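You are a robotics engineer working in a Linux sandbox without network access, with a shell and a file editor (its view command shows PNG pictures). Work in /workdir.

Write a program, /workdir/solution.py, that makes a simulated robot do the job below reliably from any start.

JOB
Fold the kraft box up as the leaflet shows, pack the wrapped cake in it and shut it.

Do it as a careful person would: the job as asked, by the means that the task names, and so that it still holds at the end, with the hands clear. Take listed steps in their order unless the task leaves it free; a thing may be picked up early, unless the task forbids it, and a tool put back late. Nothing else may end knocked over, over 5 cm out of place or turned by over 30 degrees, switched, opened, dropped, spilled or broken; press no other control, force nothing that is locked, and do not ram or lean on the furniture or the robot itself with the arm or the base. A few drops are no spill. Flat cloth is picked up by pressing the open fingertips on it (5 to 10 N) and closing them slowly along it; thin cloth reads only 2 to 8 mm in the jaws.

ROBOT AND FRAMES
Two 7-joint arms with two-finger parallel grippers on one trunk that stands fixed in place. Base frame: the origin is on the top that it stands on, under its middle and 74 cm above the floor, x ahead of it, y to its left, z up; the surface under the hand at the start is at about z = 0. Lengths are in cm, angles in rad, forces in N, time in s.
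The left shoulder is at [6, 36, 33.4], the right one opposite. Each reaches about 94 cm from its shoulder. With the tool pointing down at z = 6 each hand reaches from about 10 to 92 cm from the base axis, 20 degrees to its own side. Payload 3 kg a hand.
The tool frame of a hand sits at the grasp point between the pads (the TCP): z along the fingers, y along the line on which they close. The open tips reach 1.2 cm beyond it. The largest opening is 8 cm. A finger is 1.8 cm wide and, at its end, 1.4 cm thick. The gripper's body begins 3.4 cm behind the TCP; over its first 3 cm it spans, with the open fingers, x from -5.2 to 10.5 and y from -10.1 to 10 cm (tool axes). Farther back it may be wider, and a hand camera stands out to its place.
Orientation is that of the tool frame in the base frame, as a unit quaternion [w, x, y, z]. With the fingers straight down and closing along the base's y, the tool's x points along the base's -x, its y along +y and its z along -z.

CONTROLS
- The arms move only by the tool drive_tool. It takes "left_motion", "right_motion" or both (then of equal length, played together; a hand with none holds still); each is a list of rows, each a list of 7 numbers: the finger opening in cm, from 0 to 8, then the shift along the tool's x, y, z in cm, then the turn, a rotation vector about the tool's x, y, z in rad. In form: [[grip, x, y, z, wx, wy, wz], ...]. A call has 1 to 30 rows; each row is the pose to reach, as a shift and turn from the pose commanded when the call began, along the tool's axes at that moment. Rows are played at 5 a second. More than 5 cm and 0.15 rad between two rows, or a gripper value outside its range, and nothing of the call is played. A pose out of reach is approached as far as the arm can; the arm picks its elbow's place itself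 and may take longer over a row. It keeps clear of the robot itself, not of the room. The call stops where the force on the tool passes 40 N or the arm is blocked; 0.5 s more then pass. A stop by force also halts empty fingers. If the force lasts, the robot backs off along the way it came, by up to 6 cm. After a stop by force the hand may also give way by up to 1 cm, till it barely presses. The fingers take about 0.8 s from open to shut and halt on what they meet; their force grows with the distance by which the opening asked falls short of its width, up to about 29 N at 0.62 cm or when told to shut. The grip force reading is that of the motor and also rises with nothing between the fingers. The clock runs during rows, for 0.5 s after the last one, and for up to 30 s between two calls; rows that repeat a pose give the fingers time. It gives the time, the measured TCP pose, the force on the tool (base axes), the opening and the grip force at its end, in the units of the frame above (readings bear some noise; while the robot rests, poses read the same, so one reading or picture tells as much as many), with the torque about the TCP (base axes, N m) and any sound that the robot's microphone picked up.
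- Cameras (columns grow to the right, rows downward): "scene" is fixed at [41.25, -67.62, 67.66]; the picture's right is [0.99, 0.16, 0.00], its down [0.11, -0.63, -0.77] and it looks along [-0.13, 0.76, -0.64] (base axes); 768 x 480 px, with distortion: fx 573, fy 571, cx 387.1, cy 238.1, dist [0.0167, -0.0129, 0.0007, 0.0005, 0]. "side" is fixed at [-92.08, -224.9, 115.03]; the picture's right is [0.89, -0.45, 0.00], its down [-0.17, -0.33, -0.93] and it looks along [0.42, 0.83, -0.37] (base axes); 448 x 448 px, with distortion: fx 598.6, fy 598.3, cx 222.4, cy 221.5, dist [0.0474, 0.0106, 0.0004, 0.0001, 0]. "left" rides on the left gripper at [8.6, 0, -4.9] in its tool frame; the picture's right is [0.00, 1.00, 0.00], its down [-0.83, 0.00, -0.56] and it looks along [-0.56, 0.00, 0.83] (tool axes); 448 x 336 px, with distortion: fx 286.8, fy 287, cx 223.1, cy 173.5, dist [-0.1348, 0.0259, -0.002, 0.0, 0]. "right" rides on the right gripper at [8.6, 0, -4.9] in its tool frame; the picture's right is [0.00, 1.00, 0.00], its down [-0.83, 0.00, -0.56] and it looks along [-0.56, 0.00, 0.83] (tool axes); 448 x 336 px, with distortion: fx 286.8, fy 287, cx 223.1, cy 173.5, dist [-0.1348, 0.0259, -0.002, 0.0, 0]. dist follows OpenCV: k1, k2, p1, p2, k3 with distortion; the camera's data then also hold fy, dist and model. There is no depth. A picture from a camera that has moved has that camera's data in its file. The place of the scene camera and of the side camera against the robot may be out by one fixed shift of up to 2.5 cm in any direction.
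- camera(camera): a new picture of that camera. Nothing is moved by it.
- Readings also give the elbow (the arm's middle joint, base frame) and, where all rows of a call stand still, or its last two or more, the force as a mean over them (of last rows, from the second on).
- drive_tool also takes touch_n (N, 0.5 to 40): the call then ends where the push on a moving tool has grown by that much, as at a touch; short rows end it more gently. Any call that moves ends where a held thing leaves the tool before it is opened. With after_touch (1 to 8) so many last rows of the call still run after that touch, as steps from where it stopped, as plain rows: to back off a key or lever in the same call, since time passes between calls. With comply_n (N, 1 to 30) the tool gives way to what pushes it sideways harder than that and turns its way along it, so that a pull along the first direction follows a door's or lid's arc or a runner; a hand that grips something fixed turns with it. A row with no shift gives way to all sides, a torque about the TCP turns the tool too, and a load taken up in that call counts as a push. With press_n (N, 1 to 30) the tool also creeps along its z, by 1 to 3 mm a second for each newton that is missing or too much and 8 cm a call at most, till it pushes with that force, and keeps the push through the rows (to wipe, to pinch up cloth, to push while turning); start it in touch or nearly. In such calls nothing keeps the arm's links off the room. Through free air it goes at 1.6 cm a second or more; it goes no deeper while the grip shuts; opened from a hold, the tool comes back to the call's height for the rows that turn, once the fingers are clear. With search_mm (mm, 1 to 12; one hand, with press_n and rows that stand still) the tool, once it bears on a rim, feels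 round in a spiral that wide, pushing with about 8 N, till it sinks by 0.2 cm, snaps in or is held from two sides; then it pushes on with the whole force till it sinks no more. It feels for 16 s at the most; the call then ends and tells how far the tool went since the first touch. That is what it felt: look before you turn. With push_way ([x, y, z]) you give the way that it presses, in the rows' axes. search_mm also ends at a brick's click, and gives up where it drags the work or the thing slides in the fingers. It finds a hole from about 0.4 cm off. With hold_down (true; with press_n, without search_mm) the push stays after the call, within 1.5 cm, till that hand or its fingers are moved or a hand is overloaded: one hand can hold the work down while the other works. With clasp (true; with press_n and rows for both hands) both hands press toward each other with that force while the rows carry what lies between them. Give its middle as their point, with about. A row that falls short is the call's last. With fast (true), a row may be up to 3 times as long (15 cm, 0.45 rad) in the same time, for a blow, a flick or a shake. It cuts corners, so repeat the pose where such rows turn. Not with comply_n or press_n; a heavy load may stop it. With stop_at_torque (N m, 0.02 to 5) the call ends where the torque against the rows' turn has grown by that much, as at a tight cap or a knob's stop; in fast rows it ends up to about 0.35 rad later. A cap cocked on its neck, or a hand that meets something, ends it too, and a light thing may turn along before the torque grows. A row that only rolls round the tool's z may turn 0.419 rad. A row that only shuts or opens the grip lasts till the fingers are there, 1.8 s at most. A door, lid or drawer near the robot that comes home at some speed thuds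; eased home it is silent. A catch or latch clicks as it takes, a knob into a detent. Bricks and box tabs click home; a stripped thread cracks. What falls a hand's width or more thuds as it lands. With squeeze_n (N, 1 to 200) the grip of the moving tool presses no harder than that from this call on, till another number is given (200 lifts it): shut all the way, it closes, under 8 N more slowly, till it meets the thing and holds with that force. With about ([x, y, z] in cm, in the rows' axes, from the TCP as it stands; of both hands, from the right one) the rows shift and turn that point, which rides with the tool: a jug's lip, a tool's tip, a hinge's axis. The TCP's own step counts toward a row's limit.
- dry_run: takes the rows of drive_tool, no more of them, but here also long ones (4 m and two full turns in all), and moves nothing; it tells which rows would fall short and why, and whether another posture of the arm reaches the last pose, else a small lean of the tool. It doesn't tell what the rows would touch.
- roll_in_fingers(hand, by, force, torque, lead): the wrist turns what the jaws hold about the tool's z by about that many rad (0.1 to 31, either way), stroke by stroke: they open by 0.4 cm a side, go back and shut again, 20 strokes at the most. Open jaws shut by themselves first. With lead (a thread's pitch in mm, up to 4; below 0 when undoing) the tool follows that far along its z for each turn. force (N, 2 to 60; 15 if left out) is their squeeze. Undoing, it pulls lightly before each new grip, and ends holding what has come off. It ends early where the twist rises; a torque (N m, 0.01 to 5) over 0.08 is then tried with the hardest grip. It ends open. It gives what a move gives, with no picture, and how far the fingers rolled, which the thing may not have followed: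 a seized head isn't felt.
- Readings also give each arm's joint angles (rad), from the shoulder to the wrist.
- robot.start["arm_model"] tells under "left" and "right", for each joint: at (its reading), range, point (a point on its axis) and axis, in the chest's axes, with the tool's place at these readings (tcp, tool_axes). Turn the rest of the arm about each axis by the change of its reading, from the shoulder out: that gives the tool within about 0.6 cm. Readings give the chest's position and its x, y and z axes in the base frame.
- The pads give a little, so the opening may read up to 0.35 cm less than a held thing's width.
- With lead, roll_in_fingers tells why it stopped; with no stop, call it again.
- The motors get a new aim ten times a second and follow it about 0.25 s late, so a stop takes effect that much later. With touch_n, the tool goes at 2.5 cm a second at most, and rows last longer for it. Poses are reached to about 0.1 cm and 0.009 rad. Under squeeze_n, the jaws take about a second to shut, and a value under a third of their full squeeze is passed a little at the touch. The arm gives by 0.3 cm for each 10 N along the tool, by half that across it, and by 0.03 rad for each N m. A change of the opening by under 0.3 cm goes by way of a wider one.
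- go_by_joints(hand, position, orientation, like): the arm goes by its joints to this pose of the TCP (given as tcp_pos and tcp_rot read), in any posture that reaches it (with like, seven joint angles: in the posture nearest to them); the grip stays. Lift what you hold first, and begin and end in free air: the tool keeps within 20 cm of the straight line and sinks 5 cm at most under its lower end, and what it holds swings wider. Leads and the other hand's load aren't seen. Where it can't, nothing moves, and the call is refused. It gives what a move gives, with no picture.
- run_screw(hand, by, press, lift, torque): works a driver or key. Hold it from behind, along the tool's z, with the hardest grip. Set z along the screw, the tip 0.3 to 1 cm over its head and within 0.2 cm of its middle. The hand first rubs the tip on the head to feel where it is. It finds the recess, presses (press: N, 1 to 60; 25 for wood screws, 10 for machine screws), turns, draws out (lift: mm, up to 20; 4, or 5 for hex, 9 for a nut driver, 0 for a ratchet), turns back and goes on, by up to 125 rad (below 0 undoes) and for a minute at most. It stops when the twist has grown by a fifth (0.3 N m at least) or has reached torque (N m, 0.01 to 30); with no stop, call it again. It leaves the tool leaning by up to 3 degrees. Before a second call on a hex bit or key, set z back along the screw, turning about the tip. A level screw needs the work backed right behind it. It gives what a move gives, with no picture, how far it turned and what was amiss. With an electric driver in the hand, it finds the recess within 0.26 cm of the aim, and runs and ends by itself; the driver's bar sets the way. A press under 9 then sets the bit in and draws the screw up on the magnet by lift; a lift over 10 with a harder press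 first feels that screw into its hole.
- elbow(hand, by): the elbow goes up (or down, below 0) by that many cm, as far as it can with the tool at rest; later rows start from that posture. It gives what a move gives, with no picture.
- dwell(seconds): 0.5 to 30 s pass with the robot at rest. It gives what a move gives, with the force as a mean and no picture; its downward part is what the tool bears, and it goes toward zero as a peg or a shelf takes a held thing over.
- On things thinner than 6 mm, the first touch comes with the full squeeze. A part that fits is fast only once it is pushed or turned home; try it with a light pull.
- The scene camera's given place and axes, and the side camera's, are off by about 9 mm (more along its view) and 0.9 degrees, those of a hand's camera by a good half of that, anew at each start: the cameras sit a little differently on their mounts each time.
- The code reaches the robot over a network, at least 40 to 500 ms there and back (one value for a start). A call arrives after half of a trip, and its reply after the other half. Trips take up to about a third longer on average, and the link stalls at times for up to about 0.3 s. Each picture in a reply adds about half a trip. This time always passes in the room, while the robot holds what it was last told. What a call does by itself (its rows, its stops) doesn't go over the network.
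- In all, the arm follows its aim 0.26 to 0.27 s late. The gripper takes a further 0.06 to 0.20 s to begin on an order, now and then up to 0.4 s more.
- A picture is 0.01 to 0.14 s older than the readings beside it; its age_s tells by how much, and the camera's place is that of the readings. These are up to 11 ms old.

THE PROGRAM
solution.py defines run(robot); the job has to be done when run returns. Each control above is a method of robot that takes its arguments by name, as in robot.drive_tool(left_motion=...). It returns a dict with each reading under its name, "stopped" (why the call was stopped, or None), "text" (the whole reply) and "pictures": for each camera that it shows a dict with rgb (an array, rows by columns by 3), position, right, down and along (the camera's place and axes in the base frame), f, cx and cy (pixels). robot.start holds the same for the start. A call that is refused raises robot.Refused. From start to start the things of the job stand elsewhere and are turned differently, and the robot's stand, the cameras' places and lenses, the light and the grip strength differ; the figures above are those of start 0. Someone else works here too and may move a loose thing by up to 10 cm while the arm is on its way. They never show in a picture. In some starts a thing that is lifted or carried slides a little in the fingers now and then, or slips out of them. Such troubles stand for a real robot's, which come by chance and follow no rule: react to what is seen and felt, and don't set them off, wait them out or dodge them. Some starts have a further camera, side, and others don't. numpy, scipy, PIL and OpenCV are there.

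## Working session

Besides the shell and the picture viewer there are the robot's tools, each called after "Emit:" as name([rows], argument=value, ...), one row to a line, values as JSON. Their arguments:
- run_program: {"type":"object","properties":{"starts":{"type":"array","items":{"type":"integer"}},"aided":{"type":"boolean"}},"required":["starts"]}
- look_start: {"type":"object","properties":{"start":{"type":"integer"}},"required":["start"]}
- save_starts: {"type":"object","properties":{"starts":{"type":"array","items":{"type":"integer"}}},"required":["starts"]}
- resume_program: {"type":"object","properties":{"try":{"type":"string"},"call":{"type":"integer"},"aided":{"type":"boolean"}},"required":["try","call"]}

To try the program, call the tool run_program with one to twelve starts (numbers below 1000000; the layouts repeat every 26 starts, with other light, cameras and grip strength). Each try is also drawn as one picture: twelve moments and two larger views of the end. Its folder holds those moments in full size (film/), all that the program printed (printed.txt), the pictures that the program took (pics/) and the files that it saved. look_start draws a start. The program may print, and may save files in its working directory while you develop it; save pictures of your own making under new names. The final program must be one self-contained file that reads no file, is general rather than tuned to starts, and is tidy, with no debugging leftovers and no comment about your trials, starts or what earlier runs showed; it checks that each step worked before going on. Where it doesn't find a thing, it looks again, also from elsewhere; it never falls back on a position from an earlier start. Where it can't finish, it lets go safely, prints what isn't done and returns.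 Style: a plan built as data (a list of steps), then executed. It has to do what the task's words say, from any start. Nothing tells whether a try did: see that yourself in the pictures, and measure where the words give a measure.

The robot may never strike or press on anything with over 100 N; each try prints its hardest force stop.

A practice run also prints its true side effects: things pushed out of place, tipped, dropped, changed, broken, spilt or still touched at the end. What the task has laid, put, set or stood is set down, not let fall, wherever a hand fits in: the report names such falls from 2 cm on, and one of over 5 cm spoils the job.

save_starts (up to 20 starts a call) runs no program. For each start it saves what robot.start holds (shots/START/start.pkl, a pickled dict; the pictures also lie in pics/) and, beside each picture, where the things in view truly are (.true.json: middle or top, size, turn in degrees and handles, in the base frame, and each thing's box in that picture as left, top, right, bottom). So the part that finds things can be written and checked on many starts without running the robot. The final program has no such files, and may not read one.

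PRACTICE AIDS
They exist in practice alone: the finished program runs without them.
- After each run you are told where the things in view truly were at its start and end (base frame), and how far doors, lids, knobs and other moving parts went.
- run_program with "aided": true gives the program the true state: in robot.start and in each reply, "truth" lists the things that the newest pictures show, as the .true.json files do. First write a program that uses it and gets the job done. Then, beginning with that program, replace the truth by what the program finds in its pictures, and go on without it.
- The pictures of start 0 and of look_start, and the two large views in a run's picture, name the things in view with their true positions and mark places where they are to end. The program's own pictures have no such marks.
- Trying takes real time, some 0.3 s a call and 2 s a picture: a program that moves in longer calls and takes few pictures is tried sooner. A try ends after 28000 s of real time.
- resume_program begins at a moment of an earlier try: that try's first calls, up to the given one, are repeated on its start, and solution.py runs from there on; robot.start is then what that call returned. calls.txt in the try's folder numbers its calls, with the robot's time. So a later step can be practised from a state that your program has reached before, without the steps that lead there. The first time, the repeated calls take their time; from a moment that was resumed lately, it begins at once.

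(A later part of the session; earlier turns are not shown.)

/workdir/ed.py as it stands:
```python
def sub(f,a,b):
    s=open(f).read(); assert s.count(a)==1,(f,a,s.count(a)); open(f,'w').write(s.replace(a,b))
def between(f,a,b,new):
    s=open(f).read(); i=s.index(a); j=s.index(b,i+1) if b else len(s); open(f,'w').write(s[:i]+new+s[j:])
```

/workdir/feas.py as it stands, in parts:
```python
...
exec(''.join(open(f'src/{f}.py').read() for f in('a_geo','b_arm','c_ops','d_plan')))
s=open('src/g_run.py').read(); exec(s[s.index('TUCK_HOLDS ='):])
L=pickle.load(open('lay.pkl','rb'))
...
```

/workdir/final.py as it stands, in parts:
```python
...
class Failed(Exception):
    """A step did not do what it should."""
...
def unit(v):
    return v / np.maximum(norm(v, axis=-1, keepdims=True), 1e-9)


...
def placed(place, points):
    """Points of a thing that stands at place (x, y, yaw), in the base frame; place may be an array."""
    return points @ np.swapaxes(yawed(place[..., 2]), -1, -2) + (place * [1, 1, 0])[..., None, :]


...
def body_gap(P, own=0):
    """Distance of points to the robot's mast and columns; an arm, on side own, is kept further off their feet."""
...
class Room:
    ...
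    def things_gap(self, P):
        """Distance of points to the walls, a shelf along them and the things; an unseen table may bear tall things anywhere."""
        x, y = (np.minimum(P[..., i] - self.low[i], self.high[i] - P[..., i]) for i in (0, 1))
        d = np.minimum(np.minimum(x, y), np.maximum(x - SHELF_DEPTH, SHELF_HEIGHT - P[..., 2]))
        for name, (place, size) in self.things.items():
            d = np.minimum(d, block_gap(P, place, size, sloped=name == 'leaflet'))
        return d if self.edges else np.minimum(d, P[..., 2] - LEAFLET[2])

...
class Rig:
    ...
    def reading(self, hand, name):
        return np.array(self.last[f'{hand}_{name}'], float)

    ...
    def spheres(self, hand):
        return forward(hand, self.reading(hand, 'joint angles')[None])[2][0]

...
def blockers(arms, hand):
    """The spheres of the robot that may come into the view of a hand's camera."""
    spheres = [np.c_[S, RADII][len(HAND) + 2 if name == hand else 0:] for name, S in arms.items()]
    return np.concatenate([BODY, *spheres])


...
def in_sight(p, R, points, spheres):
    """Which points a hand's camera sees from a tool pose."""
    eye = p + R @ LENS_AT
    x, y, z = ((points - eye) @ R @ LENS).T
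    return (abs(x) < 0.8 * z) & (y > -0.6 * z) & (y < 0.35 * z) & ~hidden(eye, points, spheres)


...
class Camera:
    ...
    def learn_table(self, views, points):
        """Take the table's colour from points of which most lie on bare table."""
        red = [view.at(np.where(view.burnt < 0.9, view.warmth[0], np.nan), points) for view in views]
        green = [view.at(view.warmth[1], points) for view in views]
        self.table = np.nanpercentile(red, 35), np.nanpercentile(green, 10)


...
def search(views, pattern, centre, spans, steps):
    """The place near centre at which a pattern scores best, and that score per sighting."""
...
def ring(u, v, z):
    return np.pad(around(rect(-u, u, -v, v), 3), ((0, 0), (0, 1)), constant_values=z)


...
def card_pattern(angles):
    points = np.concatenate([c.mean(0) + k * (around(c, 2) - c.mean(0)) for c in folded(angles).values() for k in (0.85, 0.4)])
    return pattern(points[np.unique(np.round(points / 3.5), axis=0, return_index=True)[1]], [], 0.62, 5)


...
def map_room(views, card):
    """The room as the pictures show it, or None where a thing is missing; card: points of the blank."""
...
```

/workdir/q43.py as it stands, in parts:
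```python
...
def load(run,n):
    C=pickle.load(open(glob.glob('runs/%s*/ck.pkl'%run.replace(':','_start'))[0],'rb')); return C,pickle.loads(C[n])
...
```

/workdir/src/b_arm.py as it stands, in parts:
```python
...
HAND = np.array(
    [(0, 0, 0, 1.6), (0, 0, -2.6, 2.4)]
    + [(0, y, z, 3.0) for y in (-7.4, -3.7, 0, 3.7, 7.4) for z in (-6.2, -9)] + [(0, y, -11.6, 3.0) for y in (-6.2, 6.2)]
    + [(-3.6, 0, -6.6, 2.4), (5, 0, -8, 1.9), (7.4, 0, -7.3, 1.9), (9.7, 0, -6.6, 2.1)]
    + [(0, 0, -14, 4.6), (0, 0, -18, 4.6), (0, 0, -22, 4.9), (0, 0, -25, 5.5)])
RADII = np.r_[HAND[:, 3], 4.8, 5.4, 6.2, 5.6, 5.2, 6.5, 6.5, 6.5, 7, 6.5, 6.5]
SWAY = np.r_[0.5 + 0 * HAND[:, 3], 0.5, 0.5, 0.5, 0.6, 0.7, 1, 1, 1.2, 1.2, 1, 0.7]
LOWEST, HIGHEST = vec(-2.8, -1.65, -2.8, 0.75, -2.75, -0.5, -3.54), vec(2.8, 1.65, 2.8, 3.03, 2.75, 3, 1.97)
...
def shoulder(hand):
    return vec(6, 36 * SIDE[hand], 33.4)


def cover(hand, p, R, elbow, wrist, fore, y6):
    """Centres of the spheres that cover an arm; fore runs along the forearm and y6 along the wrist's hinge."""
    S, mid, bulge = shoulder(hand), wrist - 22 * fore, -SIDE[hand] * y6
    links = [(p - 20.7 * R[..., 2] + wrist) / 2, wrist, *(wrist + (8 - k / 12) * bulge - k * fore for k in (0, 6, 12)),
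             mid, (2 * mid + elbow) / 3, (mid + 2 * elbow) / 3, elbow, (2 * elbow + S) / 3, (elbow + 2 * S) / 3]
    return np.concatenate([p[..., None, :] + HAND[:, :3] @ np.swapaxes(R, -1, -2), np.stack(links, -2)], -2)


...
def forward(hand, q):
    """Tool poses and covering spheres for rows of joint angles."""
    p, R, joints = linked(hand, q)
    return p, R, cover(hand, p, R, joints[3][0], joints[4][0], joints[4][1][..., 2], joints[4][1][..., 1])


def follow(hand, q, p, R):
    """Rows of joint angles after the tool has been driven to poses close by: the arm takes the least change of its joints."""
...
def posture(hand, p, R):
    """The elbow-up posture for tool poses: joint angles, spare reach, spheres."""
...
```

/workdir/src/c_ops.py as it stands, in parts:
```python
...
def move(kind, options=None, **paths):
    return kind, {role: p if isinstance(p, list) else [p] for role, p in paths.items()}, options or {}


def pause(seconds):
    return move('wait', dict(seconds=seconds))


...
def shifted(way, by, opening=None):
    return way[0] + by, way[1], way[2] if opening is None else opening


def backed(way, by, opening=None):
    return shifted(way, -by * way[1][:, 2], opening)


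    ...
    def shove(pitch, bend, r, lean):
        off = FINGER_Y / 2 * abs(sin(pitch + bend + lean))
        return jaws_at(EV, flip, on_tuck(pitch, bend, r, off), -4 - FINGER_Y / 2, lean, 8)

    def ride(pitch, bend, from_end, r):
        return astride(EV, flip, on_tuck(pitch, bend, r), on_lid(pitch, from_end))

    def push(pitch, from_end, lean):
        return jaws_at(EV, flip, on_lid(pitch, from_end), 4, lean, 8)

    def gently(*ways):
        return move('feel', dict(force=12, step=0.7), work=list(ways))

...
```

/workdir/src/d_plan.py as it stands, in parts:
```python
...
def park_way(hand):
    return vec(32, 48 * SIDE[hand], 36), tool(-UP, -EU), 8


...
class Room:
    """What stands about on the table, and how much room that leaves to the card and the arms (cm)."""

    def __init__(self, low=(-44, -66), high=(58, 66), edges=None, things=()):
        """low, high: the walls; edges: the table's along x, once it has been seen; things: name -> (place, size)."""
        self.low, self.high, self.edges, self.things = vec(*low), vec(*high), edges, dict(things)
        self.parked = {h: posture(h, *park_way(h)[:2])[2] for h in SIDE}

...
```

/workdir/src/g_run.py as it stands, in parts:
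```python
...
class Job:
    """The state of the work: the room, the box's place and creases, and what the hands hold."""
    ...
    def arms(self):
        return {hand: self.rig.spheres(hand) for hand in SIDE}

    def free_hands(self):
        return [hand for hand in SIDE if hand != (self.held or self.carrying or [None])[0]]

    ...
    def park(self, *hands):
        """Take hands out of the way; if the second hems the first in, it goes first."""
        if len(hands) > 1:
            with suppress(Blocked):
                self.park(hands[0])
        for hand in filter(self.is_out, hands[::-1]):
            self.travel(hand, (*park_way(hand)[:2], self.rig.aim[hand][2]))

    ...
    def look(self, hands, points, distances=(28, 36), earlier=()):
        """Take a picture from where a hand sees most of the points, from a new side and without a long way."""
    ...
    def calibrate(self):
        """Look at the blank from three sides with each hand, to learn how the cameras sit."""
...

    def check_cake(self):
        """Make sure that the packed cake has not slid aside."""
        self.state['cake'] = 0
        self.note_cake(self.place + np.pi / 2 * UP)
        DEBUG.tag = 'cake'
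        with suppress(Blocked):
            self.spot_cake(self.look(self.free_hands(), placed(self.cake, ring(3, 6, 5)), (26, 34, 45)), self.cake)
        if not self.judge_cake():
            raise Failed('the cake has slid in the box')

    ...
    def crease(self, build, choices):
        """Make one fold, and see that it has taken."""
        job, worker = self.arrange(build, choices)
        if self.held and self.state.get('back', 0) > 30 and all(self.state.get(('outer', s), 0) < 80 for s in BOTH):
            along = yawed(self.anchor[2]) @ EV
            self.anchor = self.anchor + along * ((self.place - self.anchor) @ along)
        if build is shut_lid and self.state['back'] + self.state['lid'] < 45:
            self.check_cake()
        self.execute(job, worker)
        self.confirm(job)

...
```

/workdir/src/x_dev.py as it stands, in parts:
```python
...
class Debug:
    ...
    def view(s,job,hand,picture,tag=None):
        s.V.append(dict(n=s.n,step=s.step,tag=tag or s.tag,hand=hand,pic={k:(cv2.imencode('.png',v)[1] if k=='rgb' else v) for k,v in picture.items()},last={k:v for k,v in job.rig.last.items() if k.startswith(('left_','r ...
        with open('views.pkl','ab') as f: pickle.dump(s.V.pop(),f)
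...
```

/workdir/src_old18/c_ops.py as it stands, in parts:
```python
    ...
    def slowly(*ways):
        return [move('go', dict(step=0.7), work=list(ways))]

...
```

```bash
cd /workdir && grep -n -i "stop\|FAILED\|GAVE" runs/075_start162/log.txt | head; tail -12 runs/075_start162/log.txt | cut -c1-260; sed -n 1,76p src/x_dev.py | cut -c1-240
```

```text
11:   !! stopped (right hand): the arm was blocked (forearm on something outside); the commanded pose is now the measured one
12:GAVE UP an arm was stopped on its way
   travel right 1 [[29.3, 3.8, 139.2, 30.6, 24.6, 12.0], [19.8, 7.3, 143.5, 34.7, 40.8, 12.0]] 
   travel left 1 [[19.8, 7.2, 143.5, 34.7, 40.8, 12.0], [26.8, 2.9, 148.0, 37.8, 48.2, 12.0]] 
   travel left 2 [[27.3, 2.9, 148.1, 37.7, 48.8, 12.0], [19.3, 3.4, 150.6, 48.9, 40.7, 12.0]] 
   travel left 3 [[19.8, 3.5, 150.7, 48.9, 41.2, 12.0], [24.2, 2.4, 142.7, 39.8, 34.3, 12.0]] 
   travel left 1 [[24.3, 2.3, 142.8, 39.9, 34.3, 12.0], [13.4, 5.8, 145.6, 46.5, 16.9, 12.0]] 
   travel left 1 [[13.3, 5.8, 145.6, 46.5, 16.9, 12.0], [19.8, 7.3, 143.5, 34.7, 40.9, 12.0]] 
   travel right 1 [[19.9, 7.3, 143.5, 34.7, 40.9, 12.0], [26.8, 2.9, 148.0, 37.8, 48.2, 12.0]] 
   travel right 2 [[27.1, 2.9, 148.1, 37.8, 48.5, 12.0], [19.3, 3.4, 150.6, 48.9, 40.6, 12.0]] 
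   !! the right forearm leant on something, up to 164 N
   !! stopped (right hand): the arm was blocked (forearm on something outside); the commanded pose is now the measured one
GAVE UP an arm was stopped on its way
  ALL  cpu 2 t 47 calls 27


import builtins, pickle
SHORT={'front wall':'F','back wall':'B','left front ear':'lfe','right front ear':'rfe','left back ear':'lbe','right back ear':'rbe','left outer wall':'lo','left wall top':'lt','left inner wall':'li','right outer wall':'ro','right wall top':
class Stop(Exception): pass
class Debug:
    def __init__(s): s.cheat=False; s.fails=0; s.patience=7; s.f=None; s.T={}; s.fresh={}; s.n=0; s.pics=True; s.M=[]; s.CK={}; s.step=0; s.Q=[]; s.V=[]; s.tag=''
    def log(s,*a):
        if s.f is None: s.f=open('log.txt','w')
        builtins.print(*a,file=s.f,flush=True)
    def reply(s,r,count=1):
        s.n+=count
        if 'left_tcp_pos' in r: s.Q=s.Q[-1:]+[{h:list(r[h+'_joint angles']) for h in SIDE}]
        tr=r.get('truth') or []
        s.fresh={x['name']:x for x in (tr['things'] if isinstance(tr,dict) else tr)}; s.T.update(s.fresh)
        for l in r.get('text','').split('\n'):
            if l and 'as much as was asked' not in l and not l.startswith(('left_','right_','chest','time_s','right joints','left joints','truth','picture','stops so','hardest press','taken')): s.log('   !!',l[:200])
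    def motion(s,rig,m,o):
        if rig.last['stopped'] and 'touch' not in rig.last['stopped'] or 'out of reach' in rig.last['text']: s.log('   ??',s.gaps(s.Q[-1]))
        s.M.append((s.n,s.Q,m,o)); pickle.dump(s.M,open('motions.pkl','wb'))
    def mark(s,job,mid=None):
        d={k:v for k,v in job.__dict__.items() if k not in('rig','room','cameras')}
        s.CK[s.n]=pickle.dumps((d,{h:c.__dict__ for h,c in job.cameras.items()},job.rig.clicks,job.rig.aim,job.room.__dict__,s.step,mid)); pickle.dump(s.CK,open('ck.pkl','wb'))
    def gaps(s,q):
        A={h:forward(h,np.array(q[h])[None])[2][0] for h in SIDE}
        d=norm(A['left'][:,None]-A['right'],axis=-1)-RADII[:,None]-RADII; i,j=np.unravel_index(d.argmin(),d.shape); out='arms %.1f %d/%d'%(d.min(),i,j)
        for h in SIDE:
            g=(body_gap(A[h],SIDE[h])-RADII)[:-2]; out+=' | %s body %.1f #%d at %s q %s'%(h[0],g.min(),g.argmin(),A[h][g.argmin()].round(),np.round(q[h],2))
        return out
    def truth_angles(s): return {NAME[SHORT[n[10:]]]:x['now'] for n,x in s.fresh.items() if n[10:] in SHORT}
    def err(s,p):
        if 'kraft box' not in s.fresh: return None
        t=true_place(s.T); return np.r_[(yawed(t[2]).T@(p-t))[:2],np.degrees(wrap(p[2]-t[2]))].round(2)
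    def fits(s,job,fits,best):
        s.log('    fits',s.tag,*['%s%.2f/%.2f'%('*'*(f is best),f['score'],f['agreement']) for f in fits],'sd %.2f'%best['spread'],'err',s.err(best['place']),
              ' '.join('%s%+.0f'%(KEY[n],best['angles'][n]-a) for n,a in s.truth_angles().items() if abs(best['angles'][n]-a)>6))
    def judge(s,job,tag,found):
        if tag=='calib': s.log('    calib %.2f'%found['agreement'],s.err(job.place))
        if s.cheat and 'kraft box' in s.fresh:
            job.place=true_place(s.T)
            for n,a in s.truth_angles().items():
                if n in job.state and (n in('front','back','lid','tuck') and not job.held or n[0] in('front ear','back ear') and job.state[n]<65): job.state[n]=round(a)
    def room(s,job):
        r=job.room; s.log('room',r.low.round(),r.high.round(),np.round(r.edges),{k:(p*[1,1,57.3]).round(1).tolist() for k,(p,_) in r.things.items()})
    def cake(s,p,q):
        t=s.fresh.get('wrapped cake'); s.log('    cake %.2f'%q,t and np.r_[p[:2]-t['centre'][:2],(np.degrees(p[2])-t['yaw']+90)%180-90].round(2))
    until=None
    def check(s,build):
        if build.__name__==s.until: s.log('REACHED'); raise Stop()
    def failed(s,job,t):
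        s.log('FAILED',t); s.fails+=1
        if s.fails>s.patience: raise Stop()
    def view(s,job,hand,picture,tag=None):
        s.V.append(dict(n=s.n,step=s.step,tag=tag or s.tag,hand=hand,pic={k:(cv2.imencode('.png',v)[1] if k=='rgb' else v) for k,v in picture.items()},last={k:v for k,v in job.rig.last.items() if k.startswith(('left_','right_'))},fresh=dict
        with open('views.pkl','ab') as f: pickle.dump(s.V.pop(),f)
    def angles(s): return ' '.join('%s=%.0f'%(SHORT[n[10:]],x['now']) for n,x in sorted(s.fresh.items()) if n[10:] in SHORT and abs(x['now'])>0.7)
    def state(s,job,tag,h=None):
        h=h or (job.held[0] if job.held else 'left'); Z=yawed(job.place[2]).T; g=job.rig; e=s.err(job.place)
        b=s.fresh.get('kraft box')
        s.log('%3d %-6s'%(s.n,tag),h[0],(Z@(g.measured(h)[0]-job.place*[1,1,0])).round(1),'F',(Z@g.reading(h,'contact_force')).round(0),'g=%.2f'%g.measured(h)[2],'|',s.angles(),('box %s t%s'%(e.round(1),b.get('tilt')) if b else ''),'t=%.0f'
    def look(s,job,h=None):
        if s.pics:
            for c in ([h] if h else ['scene']): job.rig.call('camera',camera=c)
            if not h: s.log('  ALL',' '.join('%s=%.0f'%(SHORT[n[10:]],x['now']) for n,x in sorted(s.T.items()) if n[10:] in SHORT and abs(x['now'])>0.7))
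DEBUG=Debug()
def true_place(T):
    t=T['kraft box']; c=vec(*t['centre'][:2],0); yaw=rad(t['yaw']); best=0
    for n,at in (('lid',None),('tuck flap',None),('back wall',(0,HALF_V)),('front wall',(0,-HALF_V))):
        x=T.get('kraft box '+n)
        if x and at is None and abs(x['pivot'][2]-0.1)<0.06 and n in [k[10:] for k in DEBUG.fresh]:
            d=vec(*x['pivot'])-c
            if norm(d)>best: best=norm(d); y2=np.arctan2(d[1],d[0])-np.pi/2
    if best and abs(wrap(y2-yaw))<0.02: yaw=y2
    return c+yaw*UP
NAME={'F':'front','B':'back','L':'lid','T':'tuck',**{a+b:(n,s) for a,s in (('l',-1),('r',1)) for b,n in (('fe','front ear'),('be','back ear'),('w','wing'),('o','outer'),('t','top'),('i','inner'))}}
KEY={v:k for k,v in NAME.items()}
```

```bash
cd /workdir && cp -r src src_old19 && cp src_old18/c_ops.py /tmp/c18.py && cat > /tmp/e1.py <<'E'
from ed import *
# lid: the earlier swing, with felt descents
between('src/c_ops.py',"    def gently(*ways):","        move('touch', dict(force=6), work=push(184, 3, 0)),","""    def slowly(*ways):
        return move('go', dict(step=0.7), work=list(ways))

    swing = [shove(p, 57 + p / 10, np.interp(p, [0, 70, 106], [3.8, 4.3, 5.6]), max(25, 40 - p / 3)) for p in range(2, 107, 13)]
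    behind = shifted(swing[0], 2.5 * EV)
    moves = [
        move('enter', work=backed(behind, 7)),
        move('go', work=behind),
        slowly(*swing),
        slowly(*(ride(*k) for k in ((114, 70, 3.4, 5.2), (120, 82, 4.2, 5.3), (125, 96, 4.6, 5.3), (129, 109, 4.8, 5.3)))),
        pause(3),
        slowly(*(ride(pitch, 109, 4.8, 5.3) for pitch in (135, 141, 146))),
        slowly(ride(153, 107, 5.5, 4.1)),
        slowly(*(push(*k) for k in ((158, 6, -6), (165, 5.5, 0), (172, 4, 0)))),
""")
E
cat ed.py; PYTHONPATH=. python3 /tmp/e1.py; diff src_old18/c_ops.py src/c_ops.py; tail -3 runs/075_start162/calls.txt | cut -c1-400; ls runs/075_start162
```

```text
def sub(f,a,b):
    s=open(f).read(); assert s.count(a)==1,(f,a,s.count(a)); open(f,'w').write(s.replace(a,b))
def between(f,a,b,new):
    s=open(f).read(); i=s.index(a); j=s.index(b,i+1) if b else len(s); open(f,'w').write(s[:i]+new+s[j:])
304c304
<     if 'cake' not in state:
---
>     if not state.get('cake'):
330c330
<         return [move('go', dict(step=0.7), work=list(ways))]
---
>         return move('go', dict(step=0.7), work=list(ways))
337,338c337,338
<         *slowly(*swing),
<         *slowly(*(ride(*k) for k in ((114, 70, 3.4, 5.2), (120, 82, 4.2, 5.3), (125, 96, 4.6, 5.3), (129, 109, 4.8, 5.3)))),
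---
>         slowly(*swing),
>         slowly(*(ride(*k) for k in ((114, 70, 3.4, 5.2), (120, 82, 4.2, 5.3), (125, 96, 4.6, 5.3), (129, 109, 4.8, 5.3)))),
340,342c340,342
<         *slowly(*(ride(pitch, 109, 4.8, 5.3) for pitch in (135, 141, 146))),
<         *slowly(ride(153, 107, 5.5, 4.1)),
<         *slowly(*(push(*k) for k in ((158, 6, -6), (165, 5.5, 0), (172, 4, 0)))),
---
>         slowly(*(ride(pitch, 109, 4.8, 5.3) for pitch in (135, 141, 146))),
>         slowly(ride(153, 107, 5.5, 4.1)),
>         slowly(*(push(*k) for k in ((158, 6, -6), (165, 5.5, 0), (172, 4, 0)))),
25 40.3 s camera
26 42.3 s go_by_joints
27 47.4 s go_by_joints
calls.txt
film
film.png
log.txt
motions.pkl
pics
printed.txt
solution.py
views.pkl
```

```bash
cd /workdir && cat > /tmp/e2.py <<'E'
from ed import *
sub('src/b_arm.py',"RADII = np.r_[HAND[:, 3], 4.8, 5.4, 6.2, 5.6, 5.2, 6.5, 6.5, 6.5, 7, 6.5, 6.5]","RADII = np.r_[HAND[:, 3], 4.8, 5.4, 6.2, 5.6, 5.2, 6.5, 6.5, 6.5, 7, 5.7, 5.7, 6.5, 6.5]")
sub('src/b_arm.py',"0.7, 1, 1, 1.2, 1.2, 1, 0.7]","0.7, 1, 1, 1.2, 1.2, 0.7, 0.7, 1, 0.7]")
sub('src/b_arm.py',"""    S, mid, bulge = shoulder(hand), wrist - 22 * fore, -SIDE[hand] * y6
""","""    S, mid, bulge = shoulder(hand), wrist - 22 * fore, -SIDE[hand] * y6
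    hinge = 5.6 * unit(np.cross(elbow - S, wrist - elbow))
""")
sub('src/b_arm.py',"""             mid, (2 * mid + elbow) / 3, (mid + 2 * elbow) / 3, elbow, (2 * elbow + S) / 3, (elbow + 2 * S) / 3]""",
"""             mid, (2 * mid + elbow) / 3, (mid + 2 * elbow) / 3, elbow, elbow + hinge, elbow - hinge,
             (2 * elbow + S) / 3, (elbow + 2 * S) / 3]""")
sub('src/d_plan.py',"low=(-44, -66), high=(58, 66)","low=(-38, -61), high=(58, 61)")
sub('src/g_run.py',"""    def check_cake(self):""","""    def check_cake(self, hand):""")
sub('src/g_run.py',"self.look(self.free_hands(), placed(self.cake, ring(3, 6, 5)), (26, 34, 45))","self.look([hand], placed(self.cake, ring(3, 6, 5)), (26, 34, 45))")
sub('src/g_run.py',"            self.check_cake()\n","            self.check_cake(worker)\n")
E
PYTHONPATH=. python3 /tmp/e2.py
cat > q70.py <<'E'
from vb import *
class FakeRig(Rig):
    def __init__(s):
        s.aim={h:park_way(h) for h in SIDE}; s.last={}; s.log=[]
        for h in SIDE: s.set(h,posture(h,*park_way(h)[:2])[0])
    def set(s,h,q):
        p,R,_=forward(h,q[None]); s.last.update({h+'_joint angles':q,h+'_tcp_pos':p[0],h+'_tcp_rot':np.roll(Rotation.from_matrix(R[0]).as_quat(),1),h+'_gripper_width':8}); s.aim[h]=p[0],R[0],8
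    def jump(s,h,q):
        S=forward(h,np.linspace(s.reading(h,'joint angles'),q,15))[2]
        s.log.append(((abs(S[...,1])+RADII).max(),(S[...,0]-RADII).min(),(S[...,0]+RADII).max())); s.set(h,q)
    def go(s,paths,**o):
        for h,P in paths.items():
            q=s.reading(h,'joint angles')[None]
            for p,R,_ in between(s.aim[h],P[-1],10): q=follow(h,q,p,R)
            s.set(h,q[0])
DEBUG.log=lambda *a:None
def sim(room):
    job=Job.__new__(Job); job.rig=FakeRig(); job.room=room; job.state={}; job.place=job.held=job.carrying=None; job.random=np.random.default_rng(0)
    job.snap=lambda h:(job.rig.aim[h],job.rig.spheres(h))
    patch = np.array([(x, y, 0) for x in range(-20, 21, 8) for y in range(-20, 21, 8)])
    for hand,s in SIDE.items():
        for centre in ((50, 14 * s, 6), (14, 62 * s, 0), (18, 14 * s, 0), (-22, 14 * s, 6)):
            job.rig.log=[]
            (p,R,_),S=job.look([hand], patch + centre, (34, 42, 52, 65))
            L=np.array(job.rig.log)
            print(hand,centre,p.round(),R[:,2].round(2),'seen %.2f'%in_sight(p,R,patch+centre,blockers(job.arms(),hand)).mean(),'elbow',S[-5].round(1),'y ext %.1f'%(abs(S[:,1])+RADII).max(),'on way y %.1f x %.1f %.1f'%(L[:,0].max(),L[:,1].min(),L[:,2].max()),len(L))
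        job.park(hand)
if __name__=='__main__':
    sim(Room((-44,-70),(58,70))); print(); sim(Room())
E
python3 q70.py
```

```text
left (50, 14, 6) [45. 43. 39.] [ 0.06 -0.34 -0.94] seen 1.00 elbow [-1.3 34.2 65.2] y ext 56.7 on way y 58.7 x -19.6 54.8 2
left (14, 62, 0) [18. 54. 56.] [-0.26  0.46 -0.85] seen 0.92 elbow [-16.   27.4  55.9] y ext 60.5 on way y 67.5 x -25.9 54.8 3
left (18, 14, 0) [34. 14. 41.] [ 0. -0. -1.] seen 0.86 elbow [-3.7 43.6 63.7] y ext 53.7 on way y 60.5 x -30.1 46.0 3
left (-22, 14, 6) [ 7. 14. 39.] [-0.34 -0.   -0.94] seen 0.81 elbow [-2.7 58.6 55.3] y ext 66.3 on way y 66.3 x -13.6 46.0 2
right (50, -14, 6) [ 45. -43.  39.] [ 0.06  0.34 -0.94] seen 1.00 elbow [ -1.3 -34.2  65.2] y ext 56.7 on way y 58.4 x -19.6 54.8 2
right (14, -62, 0) [ 18. -54.  56.] [-0.26 -0.46 -0.85] seen 0.92 elbow [-16.  -27.4  55.9] y ext 60.5 on way y 66.3 x -24.0 54.8 2
right (18, -14, 0) [ 34. -14.  41.] [ 0.  0. -1.] seen 0.86 elbow [ -3.7 -43.6  63.7] y ext 53.7 on way y 61.6 x -29.6 48.0 4
right (-22, -14, 6) [  7. -14.  39.] [-0.34  0.   -0.94] seen 0.81 elbow [ -2.7 -58.6  55.3] y ext 66.3 on way y 66.3 x -14.0 46.0 2

left (50, 14, 6) [45. 43. 39.] [ 0.06 -0.34 -0.94] seen 1.00 elbow [-1.3 34.2 65.2] y ext 56.7 on way y 58.4 x -19.6 54.8 1
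left (14, 62, 0) [17. 46. 41.] [ 0.  0. -1.] seen 0.86 elbow [-16.   15.5  46.2] y ext 52.0 on way y 57.6 x -25.5 54.8 2
left (18, 14, 0) [19. 22. 43.] [-0.09 -0.52 -0.85] seen 0.86 elbow [-23.4  41.4  46.7] y ext 52.6 on way y 52.6 x -30.9 32.5 1
left (-22, 14, 6) [15.  1. 48.] [-0.32  0.12 -0.94] seen 0.78 elbow [ 3.2 42.3 65.3] y ext 50.2 on way y 57.3 x -30.4 34.7 2
right (50, -14, 6) [ 45. -43.  39.] [ 0.06  0.34 -0.94] seen 1.00 elbow [ -1.3 -34.2  65.2] y ext 56.7 on way y 58.4 x -19.6 54.8 1
right (14, -62, 0) [ 17. -46.  41.] [-0.  0. -1.] seen 0.86 elbow [-16.  -15.5  46.2] y ext 52.0 on way y 56.7 x -26.4 54.8 2
right (18, -14, 0) [ 19. -22.  43.] [-0.09  0.52 -0.85] seen 0.86 elbow [-23.4 -41.4  46.7] y ext 52.6 on way y 52.6 x -30.9 32.5 1
right (-22, -14, 6) [15. -1. 48.] [-0.32 -0.12 -0.94] seen 0.78 elbow [  3.2 -42.3  65.3] y ext 50.2 on way y 58.0 x -30.4 33.3 3
```

```bash
cd /workdir && ls -d runs/0[67]*_start* | awk -F'start' '{s=$2; if (s%26==6||s%26==8||s%26==15) print $0}' | tr '\n' ' '; for d in $(ls -d runs/07*_start* | awk -F'start' '{s=$2; if (s%26==6||s%26==8||s%26==15) print $0}'); do echo $d; sed -n 1,16p $d/log.txt | cut -c1-120; done 2>/dev/null | head -90
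```

```text
runs/061_start32 runs/067_start34 runs/067_start41 runs/069_start58 runs/069_start67 runs/071_start15 runs/071_start8 runs/075_start162 runs/075_start164 runs/075_start171 runs/076_start162 runs/077_start162 runs/071_start15
   travel left 0 [[22.2, 3.1, 148.3, 30.6, 29.8, 12.0], [16.8, 7.3, 143.5, 34.7, 22.1, 12.0]] 
   travel right 1 [[27.9, 3.7, 137.8, 30.7, 22.1, 12.0], [16.8, 7.3, 143.5, 34.7, 40.7, 12.0]] 
   travel left 0 [[16.7, 7.3, 143.5, 34.6, 40.7, 12.0], [4.7, 2.4, 108.5, 7.9, 14.7, 12.0]] 
   travel left 1 [[4.7, 2.4, 108.4, 7.9, 14.7, 12.0], [2.0, 0.6, 105.8, 6.1, 15.2, 12.0]] 
   travel left 1 [[2.0, 0.6, 105.8, 6.1, 15.3, 12.0], [3.0, 3.4, 108.8, 8.9, 18.2, 12.0]] 
   travel left 1 [[2.9, 3.4, 108.8, 8.9, 18.5, 12.0], [2.4, 0.5, 106.0, 6.0, 14.9, 12.0]] 
   travel left 1 [[2.4, 0.6, 106.1, 6.1, 14.9, 12.0], [3.3, 9.6, 120.6, 15.1, 10.9, 12.0]] 
   travel left 1 [[3.3, 9.7, 120.7, 15.2, 10.9, 12.0], [4.2, 5.4, 115.0, 10.9, 17.1, 12.0]] 
   travel left 1 [[4.1, 5.3, 114.9, 10.8, 17.0, 12.0], [2.6, 9.4, 114.4, 14.9, 14.1, 12.0]] 
   travel left 1 [[2.6, 9.5, 114.5, 15.0, 14.0, 12.0], [3.5, 8.1, 114.5, 13.6, 11.5, 12.0]] 
   travel left 1 [[3.5, 8.1, 114.5, 13.6, 11.5, 12.0], [3.6, 11.4, 118.7, 16.9, 13.0, 12.0]] 
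   travel left 1 [[3.7, 11.2, 118.6, 16.8, 13.2, 12.0], [5.1, 6.4, 112.0, 11.9, 14.4, 12.0]] tight
   travel left 1 [[0.8, 2.1, 107.2, 7.6, 13.6, 12.0], [4.6, 10.6, 114.9, 16.1, 26.6, 12.0]] 
   travel left 1 [[4.5, 10.7, 114.9, 16.2, 26.5, 12.0], [3.5, 3.0, 108.4, 8.5, 20.3, 12.0]] 
   travel left 0 [[3.5, 3.0, 108.3, 8.5, 20.2, 12.0], [3.5, 9.5, 117.6, 15.0, 13.3, 12.0]] 
   travel left 1 [[3.5, 9.6, 117.8, 15.1, 13.1, 12.0], [3.4, 2.9, 108.5, 8.4, 15.3, 12.0]] 
runs/071_start8
   travel left 0 [[22.7, 3.0, 149.7, 32.2, 28.0, 12.0], [16.8, 7.3, 143.5, 34.7, 18.2, 12.0]] 
   travel right 1 [[26.3, 3.6, 138.6, 30.7, 18.2, 12.0], [16.8, 7.3, 143.5, 34.7, 40.8, 12.0]] 
   travel left 0 [[16.8, 7.3, 143.4, 34.6, 40.8, 12.0], [4.4, 1.9, 108.2, 7.4, 13.1, 12.0]] 
   travel left 2 [[4.3, 1.9, 108.1, 7.4, 13.1, 12.0], [2.7, 2.8, 107.2, 8.3, 17.6, 12.0]] 
   travel left 1 [[2.7, 2.7, 107.2, 8.2, 17.6, 12.0], [4.6, 12.0, 116.5, 17.5, 24.6, 12.0]] 
   travel left 1 [[4.7, 12.1, 116.5, 17.6, 24.7, 12.0], [3.3, 4.3, 109.3, 9.8, 23.0, 12.0]] 
   travel left 1 [[3.3, 4.2, 109.3, 9.7, 22.9, 12.0], [3.9, -0.0, 105.2, 5.5, 21.6, 12.0]] 
   travel left 1 [[4.0, -0.0, 105.2, 5.5, 21.7, 12.0], [3.2, -0.1, 105.5, 5.4, 15.5, 12.0]] 
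   travel left 1 [[3.1, -0.1, 105.5, 5.4, 15.6, 12.0], [2.8, 9.0, 113.5, 14.5, 22.5, 12.0]] 
   travel left 1 [[2.8, 9.0, 113.5, 14.5, 22.4, 12.0], [4.7, 1.3, 106.9, 6.8, 23.8, 12.0]] 
   travel left 1 [[4.7, 1.2, 106.9, 6.7, 23.8, 12.0], [3.8, 2.4, 111.7, 7.9, 13.4, 12.0]] 
   travel left 0 [[3.6, 2.4, 111.7, 7.9, 13.4, 12.0], [4.2, 11.4, 120.1, 16.9, 43.8, 12.0]] 
   travel left 0 [[4.2, 11.4, 120.2, 16.9, 43.7, 12.0], [3.3, 10.3, 123.4, 20.4, 6.1, 12.0]] 
   travel left 1 [[3.1, 10.2, 123.3, 20.3, 5.9, 12.0], [4.0, 6.3, 111.0, 11.8, 13.9, 12.0]] 
   travel left 0 [[4.0, 6.4, 111.1, 11.9, 13.9, 12.0], [6.0, 9.6, 115.3, 15.1, 26.3, 12.0]] tight
   travel left 2 [[2.0, 3.9, 109.7, 9.4, 27.1, 12.0], [5.0, 1.9, 112.7, 7.4, 47.5, 12.0]] 
runs/075_start162
   travel left 0 [[26.7, 3.1, 149.2, 31.7, 33.4, 12.0], [19.8, 7.3, 143.5, 34.7, 24.7, 12.0]] 
   travel right 1 [[29.3, 3.8, 139.2, 30.6, 24.6, 12.0], [19.8, 7.3, 143.5, 34.7, 40.8, 12.0]] 
   travel left 1 [[19.8, 7.2, 143.5, 34.7, 40.8, 12.0], [26.8, 2.9, 148.0, 37.8, 48.2, 12.0]] 
   travel left 2 [[27.3, 2.9, 148.1, 37.7, 48.8, 12.0], [19.3, 3.4, 150.6, 48.9, 40.7, 12.0]] 
   travel left 3 [[19.8, 3.5, 150.7, 48.9, 41.2, 12.0], [24.2, 2.4, 142.7, 39.8, 34.3, 12.0]] 
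   travel left 1 [[24.3, 2.3, 142.8, 39.9, 34.3, 12.0], [13.4, 5.8, 145.6, 46.5, 16.9, 12.0]] 
   travel left 1 [[13.3, 5.8, 145.6, 46.5, 16.9, 12.0], [19.8, 7.3, 143.5, 34.7, 40.9, 12.0]] 
   travel right 1 [[19.9, 7.3, 143.5, 34.7, 40.9, 12.0], [26.8, 2.9, 148.0, 37.8, 48.2, 12.0]] 
   travel right 2 [[27.1, 2.9, 148.1, 37.8, 48.5, 12.0], [19.3, 3.4, 150.6, 48.9, 40.6, 12.0]] 
   !! the right forearm leant on something, up to 164 N
   !! stopped (right hand): the arm was blocked (forearm on something outside); the commanded pose is now the measured o
GAVE UP an arm was stopped on its way
  ALL  cpu 2 t 47 calls 27
runs/075_start164
   travel left 0 [[26.4, 3.0, 149.9, 32.4, 35.8, 12.0], [19.8, 7.3, 143.5, 34.7, 23.9, 12.0]] 
   travel right 2 [[30.6, 3.6, 142.8, 30.7, 23.9, 12.0], [19.8, 7.3, 143.5, 34.7, 40.7, 12.0]] 
   travel left 1 [[19.7, 7.3, 143.5, 34.6, 40.8, 12.0], [26.8, 2.9, 148.0, 37.8, 48.2, 12.0]] 
   travel left 2 [[27.3, 2.9, 148.1, 37.8, 48.7, 12.0], [19.3, 3.4, 150.6, 48.9, 40.6, 12.0]] 
   travel left 3 [[19.8, 3.3, 150.8, 49.0, 41.1, 12.0], [24.2, 2.4, 142.7, 39.8, 34.3, 12.0]] 
   travel left 1 [[24.3, 2.4, 142.7, 39.8, 34.3, 12.0], [13.4, 5.8, 145.6, 46.5, 17.0, 12.0]] 
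   travel left 2 [[13.2, 6.0, 145.6, 46.5, 17.0, 12.0], [19.8, 7.3, 143.5, 34.7, 40.8, 12.0]] 
   travel right 0 [[19.8, 7.2, 143.6, 34.7, 40.9, 12.0], [26.8, 2.9, 148.0, 37.8, 48.2, 12.0]] 
   travel right 1 [[27.2, 2.9, 148.0, 37.8, 48.6, 12.0], [19.3, 3.4, 150.6, 48.9, 40.6, 12.0]] 
   travel right 2 [[19.8, 3.4, 150.7, 48.9, 41.1, 12.0], [24.2, 2.4, 142.7, 39.8, 34.3, 12.0]] 
   travel right 1 [[24.3, 2.3, 142.8, 39.9, 34.4, 12.0], [13.4, 5.8, 145.6, 46.5, 16.9, 12.0]] 
   travel right 2 [[13.4, 5.8, 145.5, 46.4, 16.8, 12.0], [19.8, 7.3, 143.5, 34.7, 40.8, 12.0]] 
    tray 0.60/0.83 [ 8.8 69.7 60.8]
   map_room leaflet 0.58
   travel left 1 [[19.8, 6.7, 34.4, 34.7, 40.8, 12.0], [22.1, 12.2, 24.6, 25.2, 35.2, 12.0]] 
   travel left 0 [[22.1, 12.3, 24.6, 25.2, 35.2, 12.0], [2.4, 15.0, 20.6, 21.2, 19.4, 12.0]] 
runs/075_start171
   travel left 0 [[26.1, 3.0, 150.0, 32.6, 30.9, 12.0], [19.8, 7.3, 143.5, 34.7, 18.7, 12.0]] 
   travel right 1 [[28.3, 3.6, 141.5, 32.2, 18.7, 12.0], [19.8, 7.3, 143.5, 34.7, 40.8, 12.0]] 
   refused go_by_joints it found no way there; nothing moved
   travel right 1 [[28.3, 3.6, 141.5, 32.2, 18.7, 12.0], [19.5, 6.4, 142.5, 33.5, 40.4, 12.0]] tight
   travel left 0 [[19.7, 7.3, 143.5, 34.7, 40.8, 12.0], [26.8, 2.9, 148.0, 37.8, 48.2, 12.0]] 
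   travel left 2 [[27.2, 2.9, 148.0, 37.7, 48.6, 12.0], [19.3, 3.4, 150.6, 48.9, 40.6, 12.0]] 
   travel left 2 [[19.9, 3.5, 150.7, 48.9, 41.2, 12.0], [24.2, 2.4, 142.7, 39.8, 34.2, 12.0]] 
   travel left 1 [[24.3, 2.4, 142.7, 39.8, 34.3, 12.0], [13.4, 5.8, 145.6, 46.5, 16.9, 12.0]] 
   travel left 1 [[13.3, 5.8, 145.6, 46.4, 16.9, 12.0], [19.8, 7.3, 143.5, 34.7, 40.9, 12.0]] 
   travel right 0 [[19.9, 7.3, 143.4, 34.6, 40.9, 12.0], [26.8, 2.9, 148.0, 37.8, 48.2, 12.0]] 
   travel right 2 [[27.0, 2.9, 148.1, 37.8, 48.5, 12.0], [19.3, 3.4, 150.6, 48.9, 40.7, 12.0]] 
   travel right 2 [[19.8, 3.4, 150.8, 49.0, 41.2, 12.0], [24.2, 2.4, 142.7, 39.8, 34.3, 12.0]] 
   refused go_by_joints it found no way there; nothing moved
   travel right 1 [[18.0, 3.1, 145.6, 43.6, 40.4, 12.0], [22.4, 5.2, 139.3, 37.0, 34.4, 12.0]] tight
   refused go_by_joints it found no way there; nothing moved
   travel right 3 [[18.0, 3.1, 145.6, 43.6, 40.4, 12.0], [24.2, 2.4, 142.7, 39.8, 34.3, 12.0]] 
runs/076_start162
runs/077_start162
```

View /workdir/runs/075_start162/film.png

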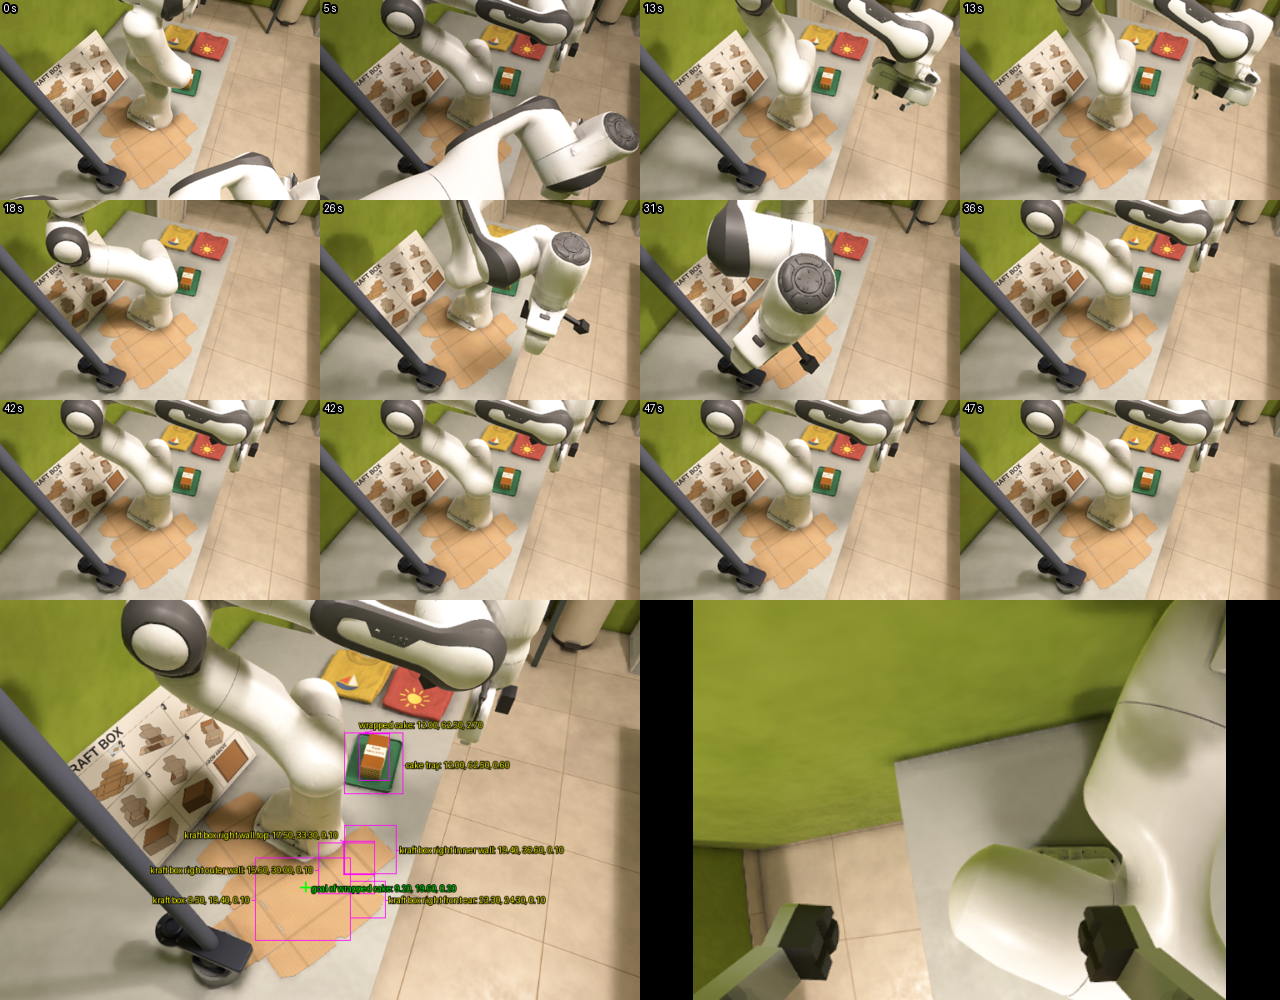

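```bash
cd /workdir && cat q66.py; echo ------; cat q67.py; ls q*.py | tr '\n' ' '
```

```text
from q43 import *
src=open('diag.py').read(); exec(src[src.index('def why'):src.index('def draw')])
room=Room((-85,-102),(58,105),[-20,58],{'leaflet':(vec(46.6,12.8,rad(-86.3)),LEAFLET),'tray':(vec(1.5,-17.1,rad(11.8)),TRAY),'cake':(vec(1.5,-17.1,rad(11.8)),CAKE+TRAY_FLOOR*UP)})
L=pickle.load(open('lay.pkl','rb')); t=L[24]['kraft box']; place=vec(t[0][0],t[0][1],rad(t[2]))
def drawp(room,items):
    im=np.full((640,760,3),255,np.uint8); px=lambda P:np.c_[380-7*np.atleast_2d(P)[:,1],450-7*np.atleast_2d(P)[:,0]].astype(np.int32)
    for s in (1,-1): cv2.circle(im,tuple(map(int,px(vec(6,36*s))[0])),65,(0,0,0)); cv2.circle(im,tuple(map(int,px(vec(-1,36*s))[0])),65,(0,0,0))
    cv2.circle(im,(380,453),39,(0,0,0))
    for e in room.edges: cv2.line(im,(0,int(450-7*e)),(900,int(450-7*e)),(150,150,150))
    for k,(p,sz) in room.things.items(): cv2.polylines(im,[px(placed(p,np.pad(rect(-sz[0]/2,sz[0]/2,-sz[1]/2,sz[1]/2),((0,0),(0,1)))))],True,(0,150,0))
    for p,state,c in items:
        for k in folded(state).values(): cv2.polylines(im,[px(placed(p,k))],True,c)
    return im
if __name__=='__main__':
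  print(place*D)
  state={}; r=Routes(room,place,state,None); jobs=variants(lift_flap,state,*PLAN[0][2:])
  ok=np.isfinite(r.cost[0]); P=r.places[ok]; print(ok.sum(),len(ok),r.least,len(jobs),P.min(0),P.max(0))
  G=r.places; out=[]
  for j,w in product(jobs,SIDE):
    card=room.card_room(G,card_points(*j['states']))
    sp=room.fold_room(G,card,j,w,state,-3)
    i=sp.argmax(); k=np.where(ok,sp,-9).argmax(); out.append((sp[k] if ok[k] else -9,G[k],sp[i],G[i],j,w))
  for name in ('tuck','front'):
   for key in (0,2):
    out.sort(key=lambda x:-x[key])
    for o in [o for o in out if o[4]['choice'][0]==name][:3]: print('%.1f'%o[key],(o[key+1]*D).round(),o[5],o[4]['choice'],why(room,o[key+1],o[4],o[5],state))
  im=drawp(room,[(place,{},(0,100,200))])
  for p in P: cv2.circle(im,(int(380-7*p[1]),int(450-7*p[0])),2,(255,0,0),-1)
  cv2.imwrite('/tmp/a.png',im)
------
from q66 import *
DEBUG.log=lambda *a:None
def nearest(r,jobs):
    out=[]
    for job,w in product(jobs,SIDE):
        g=(OTHER[w],job['grasp']) if job['grasp'] else None
        if g and g not in r.grasps: continue
        live=np.flatnonzero(np.isfinite(r.cost[r.layer(g)]))
        if len(live):
            sp=r.room.fold_room(r.places[live],r.room.card_room(r.places[live],card_points(*job['states'])),job,w,r.state,-2); i=sp.argmax(); out.append((sp[i],r.places[live[i]],job,w))
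    out.sort(key=lambda x:-x[0])
    return ''.join('\n      %.1f %s %s %s %s'%(sp,(p*[1,1,57.3]).round(),w,j['choice'],why(r.room,p,j,w,r.state)) for sp,p,j,w in out[:2])
state={'tuck':63}; place=vec(*eval(sys.argv[1]))/D; held=None
for _,b,*ch in PLAN:
  while variants(b,state,*ch):
    r=Routes(room,place,state,held); jobs=variants(b,state,*ch); name=b.__name__
    try: job,w,legs,spare=choose(r,jobs); place=legs[-1][1][-1] if legs else place
    except Failed: print(name,'NONE',np.isfinite(r.cost[0]).sum(),nearest(r,jobs),flush=True); job=jobs[0]; state={**state,**job['after']}; held=None; continue
    print('%-10s %-5s %s spare %.1f'%(name,w,np.r_[place[:2],np.degrees(wrap(place[2]))].round(),spare),job['choice'],[(g[0][0]+str(g[1][0])[0],len(p)) for g,p in legs],why(room,place,job,w,state) if spare<1.3 else '',flush=True)
    state={**state,**job['after']}; held=(OTHER[w],job['grasp']) if job['grasp'] else None
    if b is lower_cake: room=room.without_cake()
```

```bash
cd /workdir && cat > /tmp/e3.py <<'E'
from ed import *
between('src/g_run.py',"        seen = {}\n        for _ in range(3):","    def calibrate(self):","""        seen = {}
        for _ in range(3):
            DEBUG.tag = 'survey'
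            for hand, s in SIDE.items():
                for centre in ((50, 14 * s, 6), (14, 62 * s, 0), (18, 14 * s, 0), (-22, 14 * s, 6)):
                    with suppress(Failed):
                        seen[centre] = self.look([hand], patch + centre, (34, 42, 52, 65), [seen[centre]] if centre in seen else [])
                self.park(hand)
                self.cameras[hand].learn_table([view for view in seen.values() if view.camera is self.cameras[hand]], strip)
            views = list(seen.values())
            place, sure = search(views, card_pattern({}), vec(12, 0, 0), (24, 36, np.pi), (3, 3, rad(12)))
            blank = placed(place, card_pattern({})[0])
            if sure > 0.45 and (room := map_room(views, blank)):
                self.room, self.place = room, place
                self.calibrate()
                self.room = map_room(views, blank) or room
                self.cake = self.room.things['cake'][0]
                DEBUG.room(self)
                return
        raise Failed('the blank, the tray and the leaflet were not all found')

""")
E
PYTHONPATH=. python3 /tmp/e3.py
cat > q71.py <<'E'
from vb import *
import pickle,re
for d in sorted(glob.glob('runs/07[35]_start*')):
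    try: M=pickle.load(open(d+'/motions.pkl','rb')); C=pickle.load(open(d+'/ck.pkl','rb'))
    except Exception: continue
    room=Room(); rd=pickle.loads(C[max(C)])[4]; rd.pop('parked'); room.__dict__.update(rd); room.things.pop('cake',None)
    Q={h:np.array([m[1][-1][h] for m in M[3:]]) for h in SIDE}; S={h:forward(h,Q[h])[2] for h in SIDE}
    dd=norm(S['left'][:,:,None]-S['right'][:,None],axis=-1)-RADII[:,None]-RADII
    new=np.zeros(len(RADII),bool); new[[-4,-3]]=True; m=new[:,None]|new
    g=np.concatenate([np.minimum(room.things_gap(S[h]),body_gap(S[h],SIDE[h]))-RADII for h in SIDE])
    print(d[5:],int(d.split('start')[1])%26,'arms old %.1f new %.1f'%(dd[:,~m].min(),dd[:,m].min()),'room old %.1f new %.1f'%(g[:,:-4].min(),g[:,new].min()))
E
python3 q71.py
```

```text
073_start130 0 arms old 1.9 new 14.5 room old 0.2 new 4.2
073_start132 2 arms old 2.6 new 8.1 room old 0.9 new 5.5
073_start134 4 arms old 2.3 new 10.8 room old -0.3 new 5.7
073_start137 7 arms old 2.1 new 12.2 room old -0.6 new 3.0
073_start140 10 arms old 3.2 new 7.5 room old 0.3 new 4.0
073_start141 11 arms old 2.2 new 9.9 room old 0.6 new 3.0
073_start142 12 arms old 2.3 new 9.3 room old 0.3 new 4.2
073_start146 16 arms old 2.3 new 7.7 room old -0.2 new 5.4
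073_start147 17 arms old 2.1 new 7.4 room old 0.6 new 5.0
073_start150 20 arms old 2.2 new 6.0 room old 0.7 new 4.7
073_start152 22 arms old 2.3 new 4.0 room old -1.5 new 4.4
073_start155 25 arms old 2.2 new 3.5 room old 0.2 new 4.2
075_start157 1 arms old -0.0 new 11.0 room old -0.3 new 6.7
075_start158 2 arms old 0.2 new 8.7 room old 1.2 new 5.4
075_start159 3 arms old -0.3 new 12.5 room old 1.3 new 9.0
075_start161 5 arms old 2.4 new 3.9 room old 0.6 new 5.6
075_start164 8 arms old 1.7 new 8.9 room old 1.0 new 5.0
075_start165 9 arms old -1.4 new 6.9 room old 0.2 new 6.7
075_start166 10 arms old -1.6 new 1.1 room old -0.4 new 3.9
075_start169 13 arms old 2.2 new 10.1 room old 0.9 new 4.3
075_start171 15 arms old 2.4 new 8.7 room old -0.1 new 3.5
075_start174 18 arms old 0.0 new 9.7 room old 1.4 new 7.9
075_start175 19 arms old 2.0 new 10.8 room old 1.3 new 2.4
```

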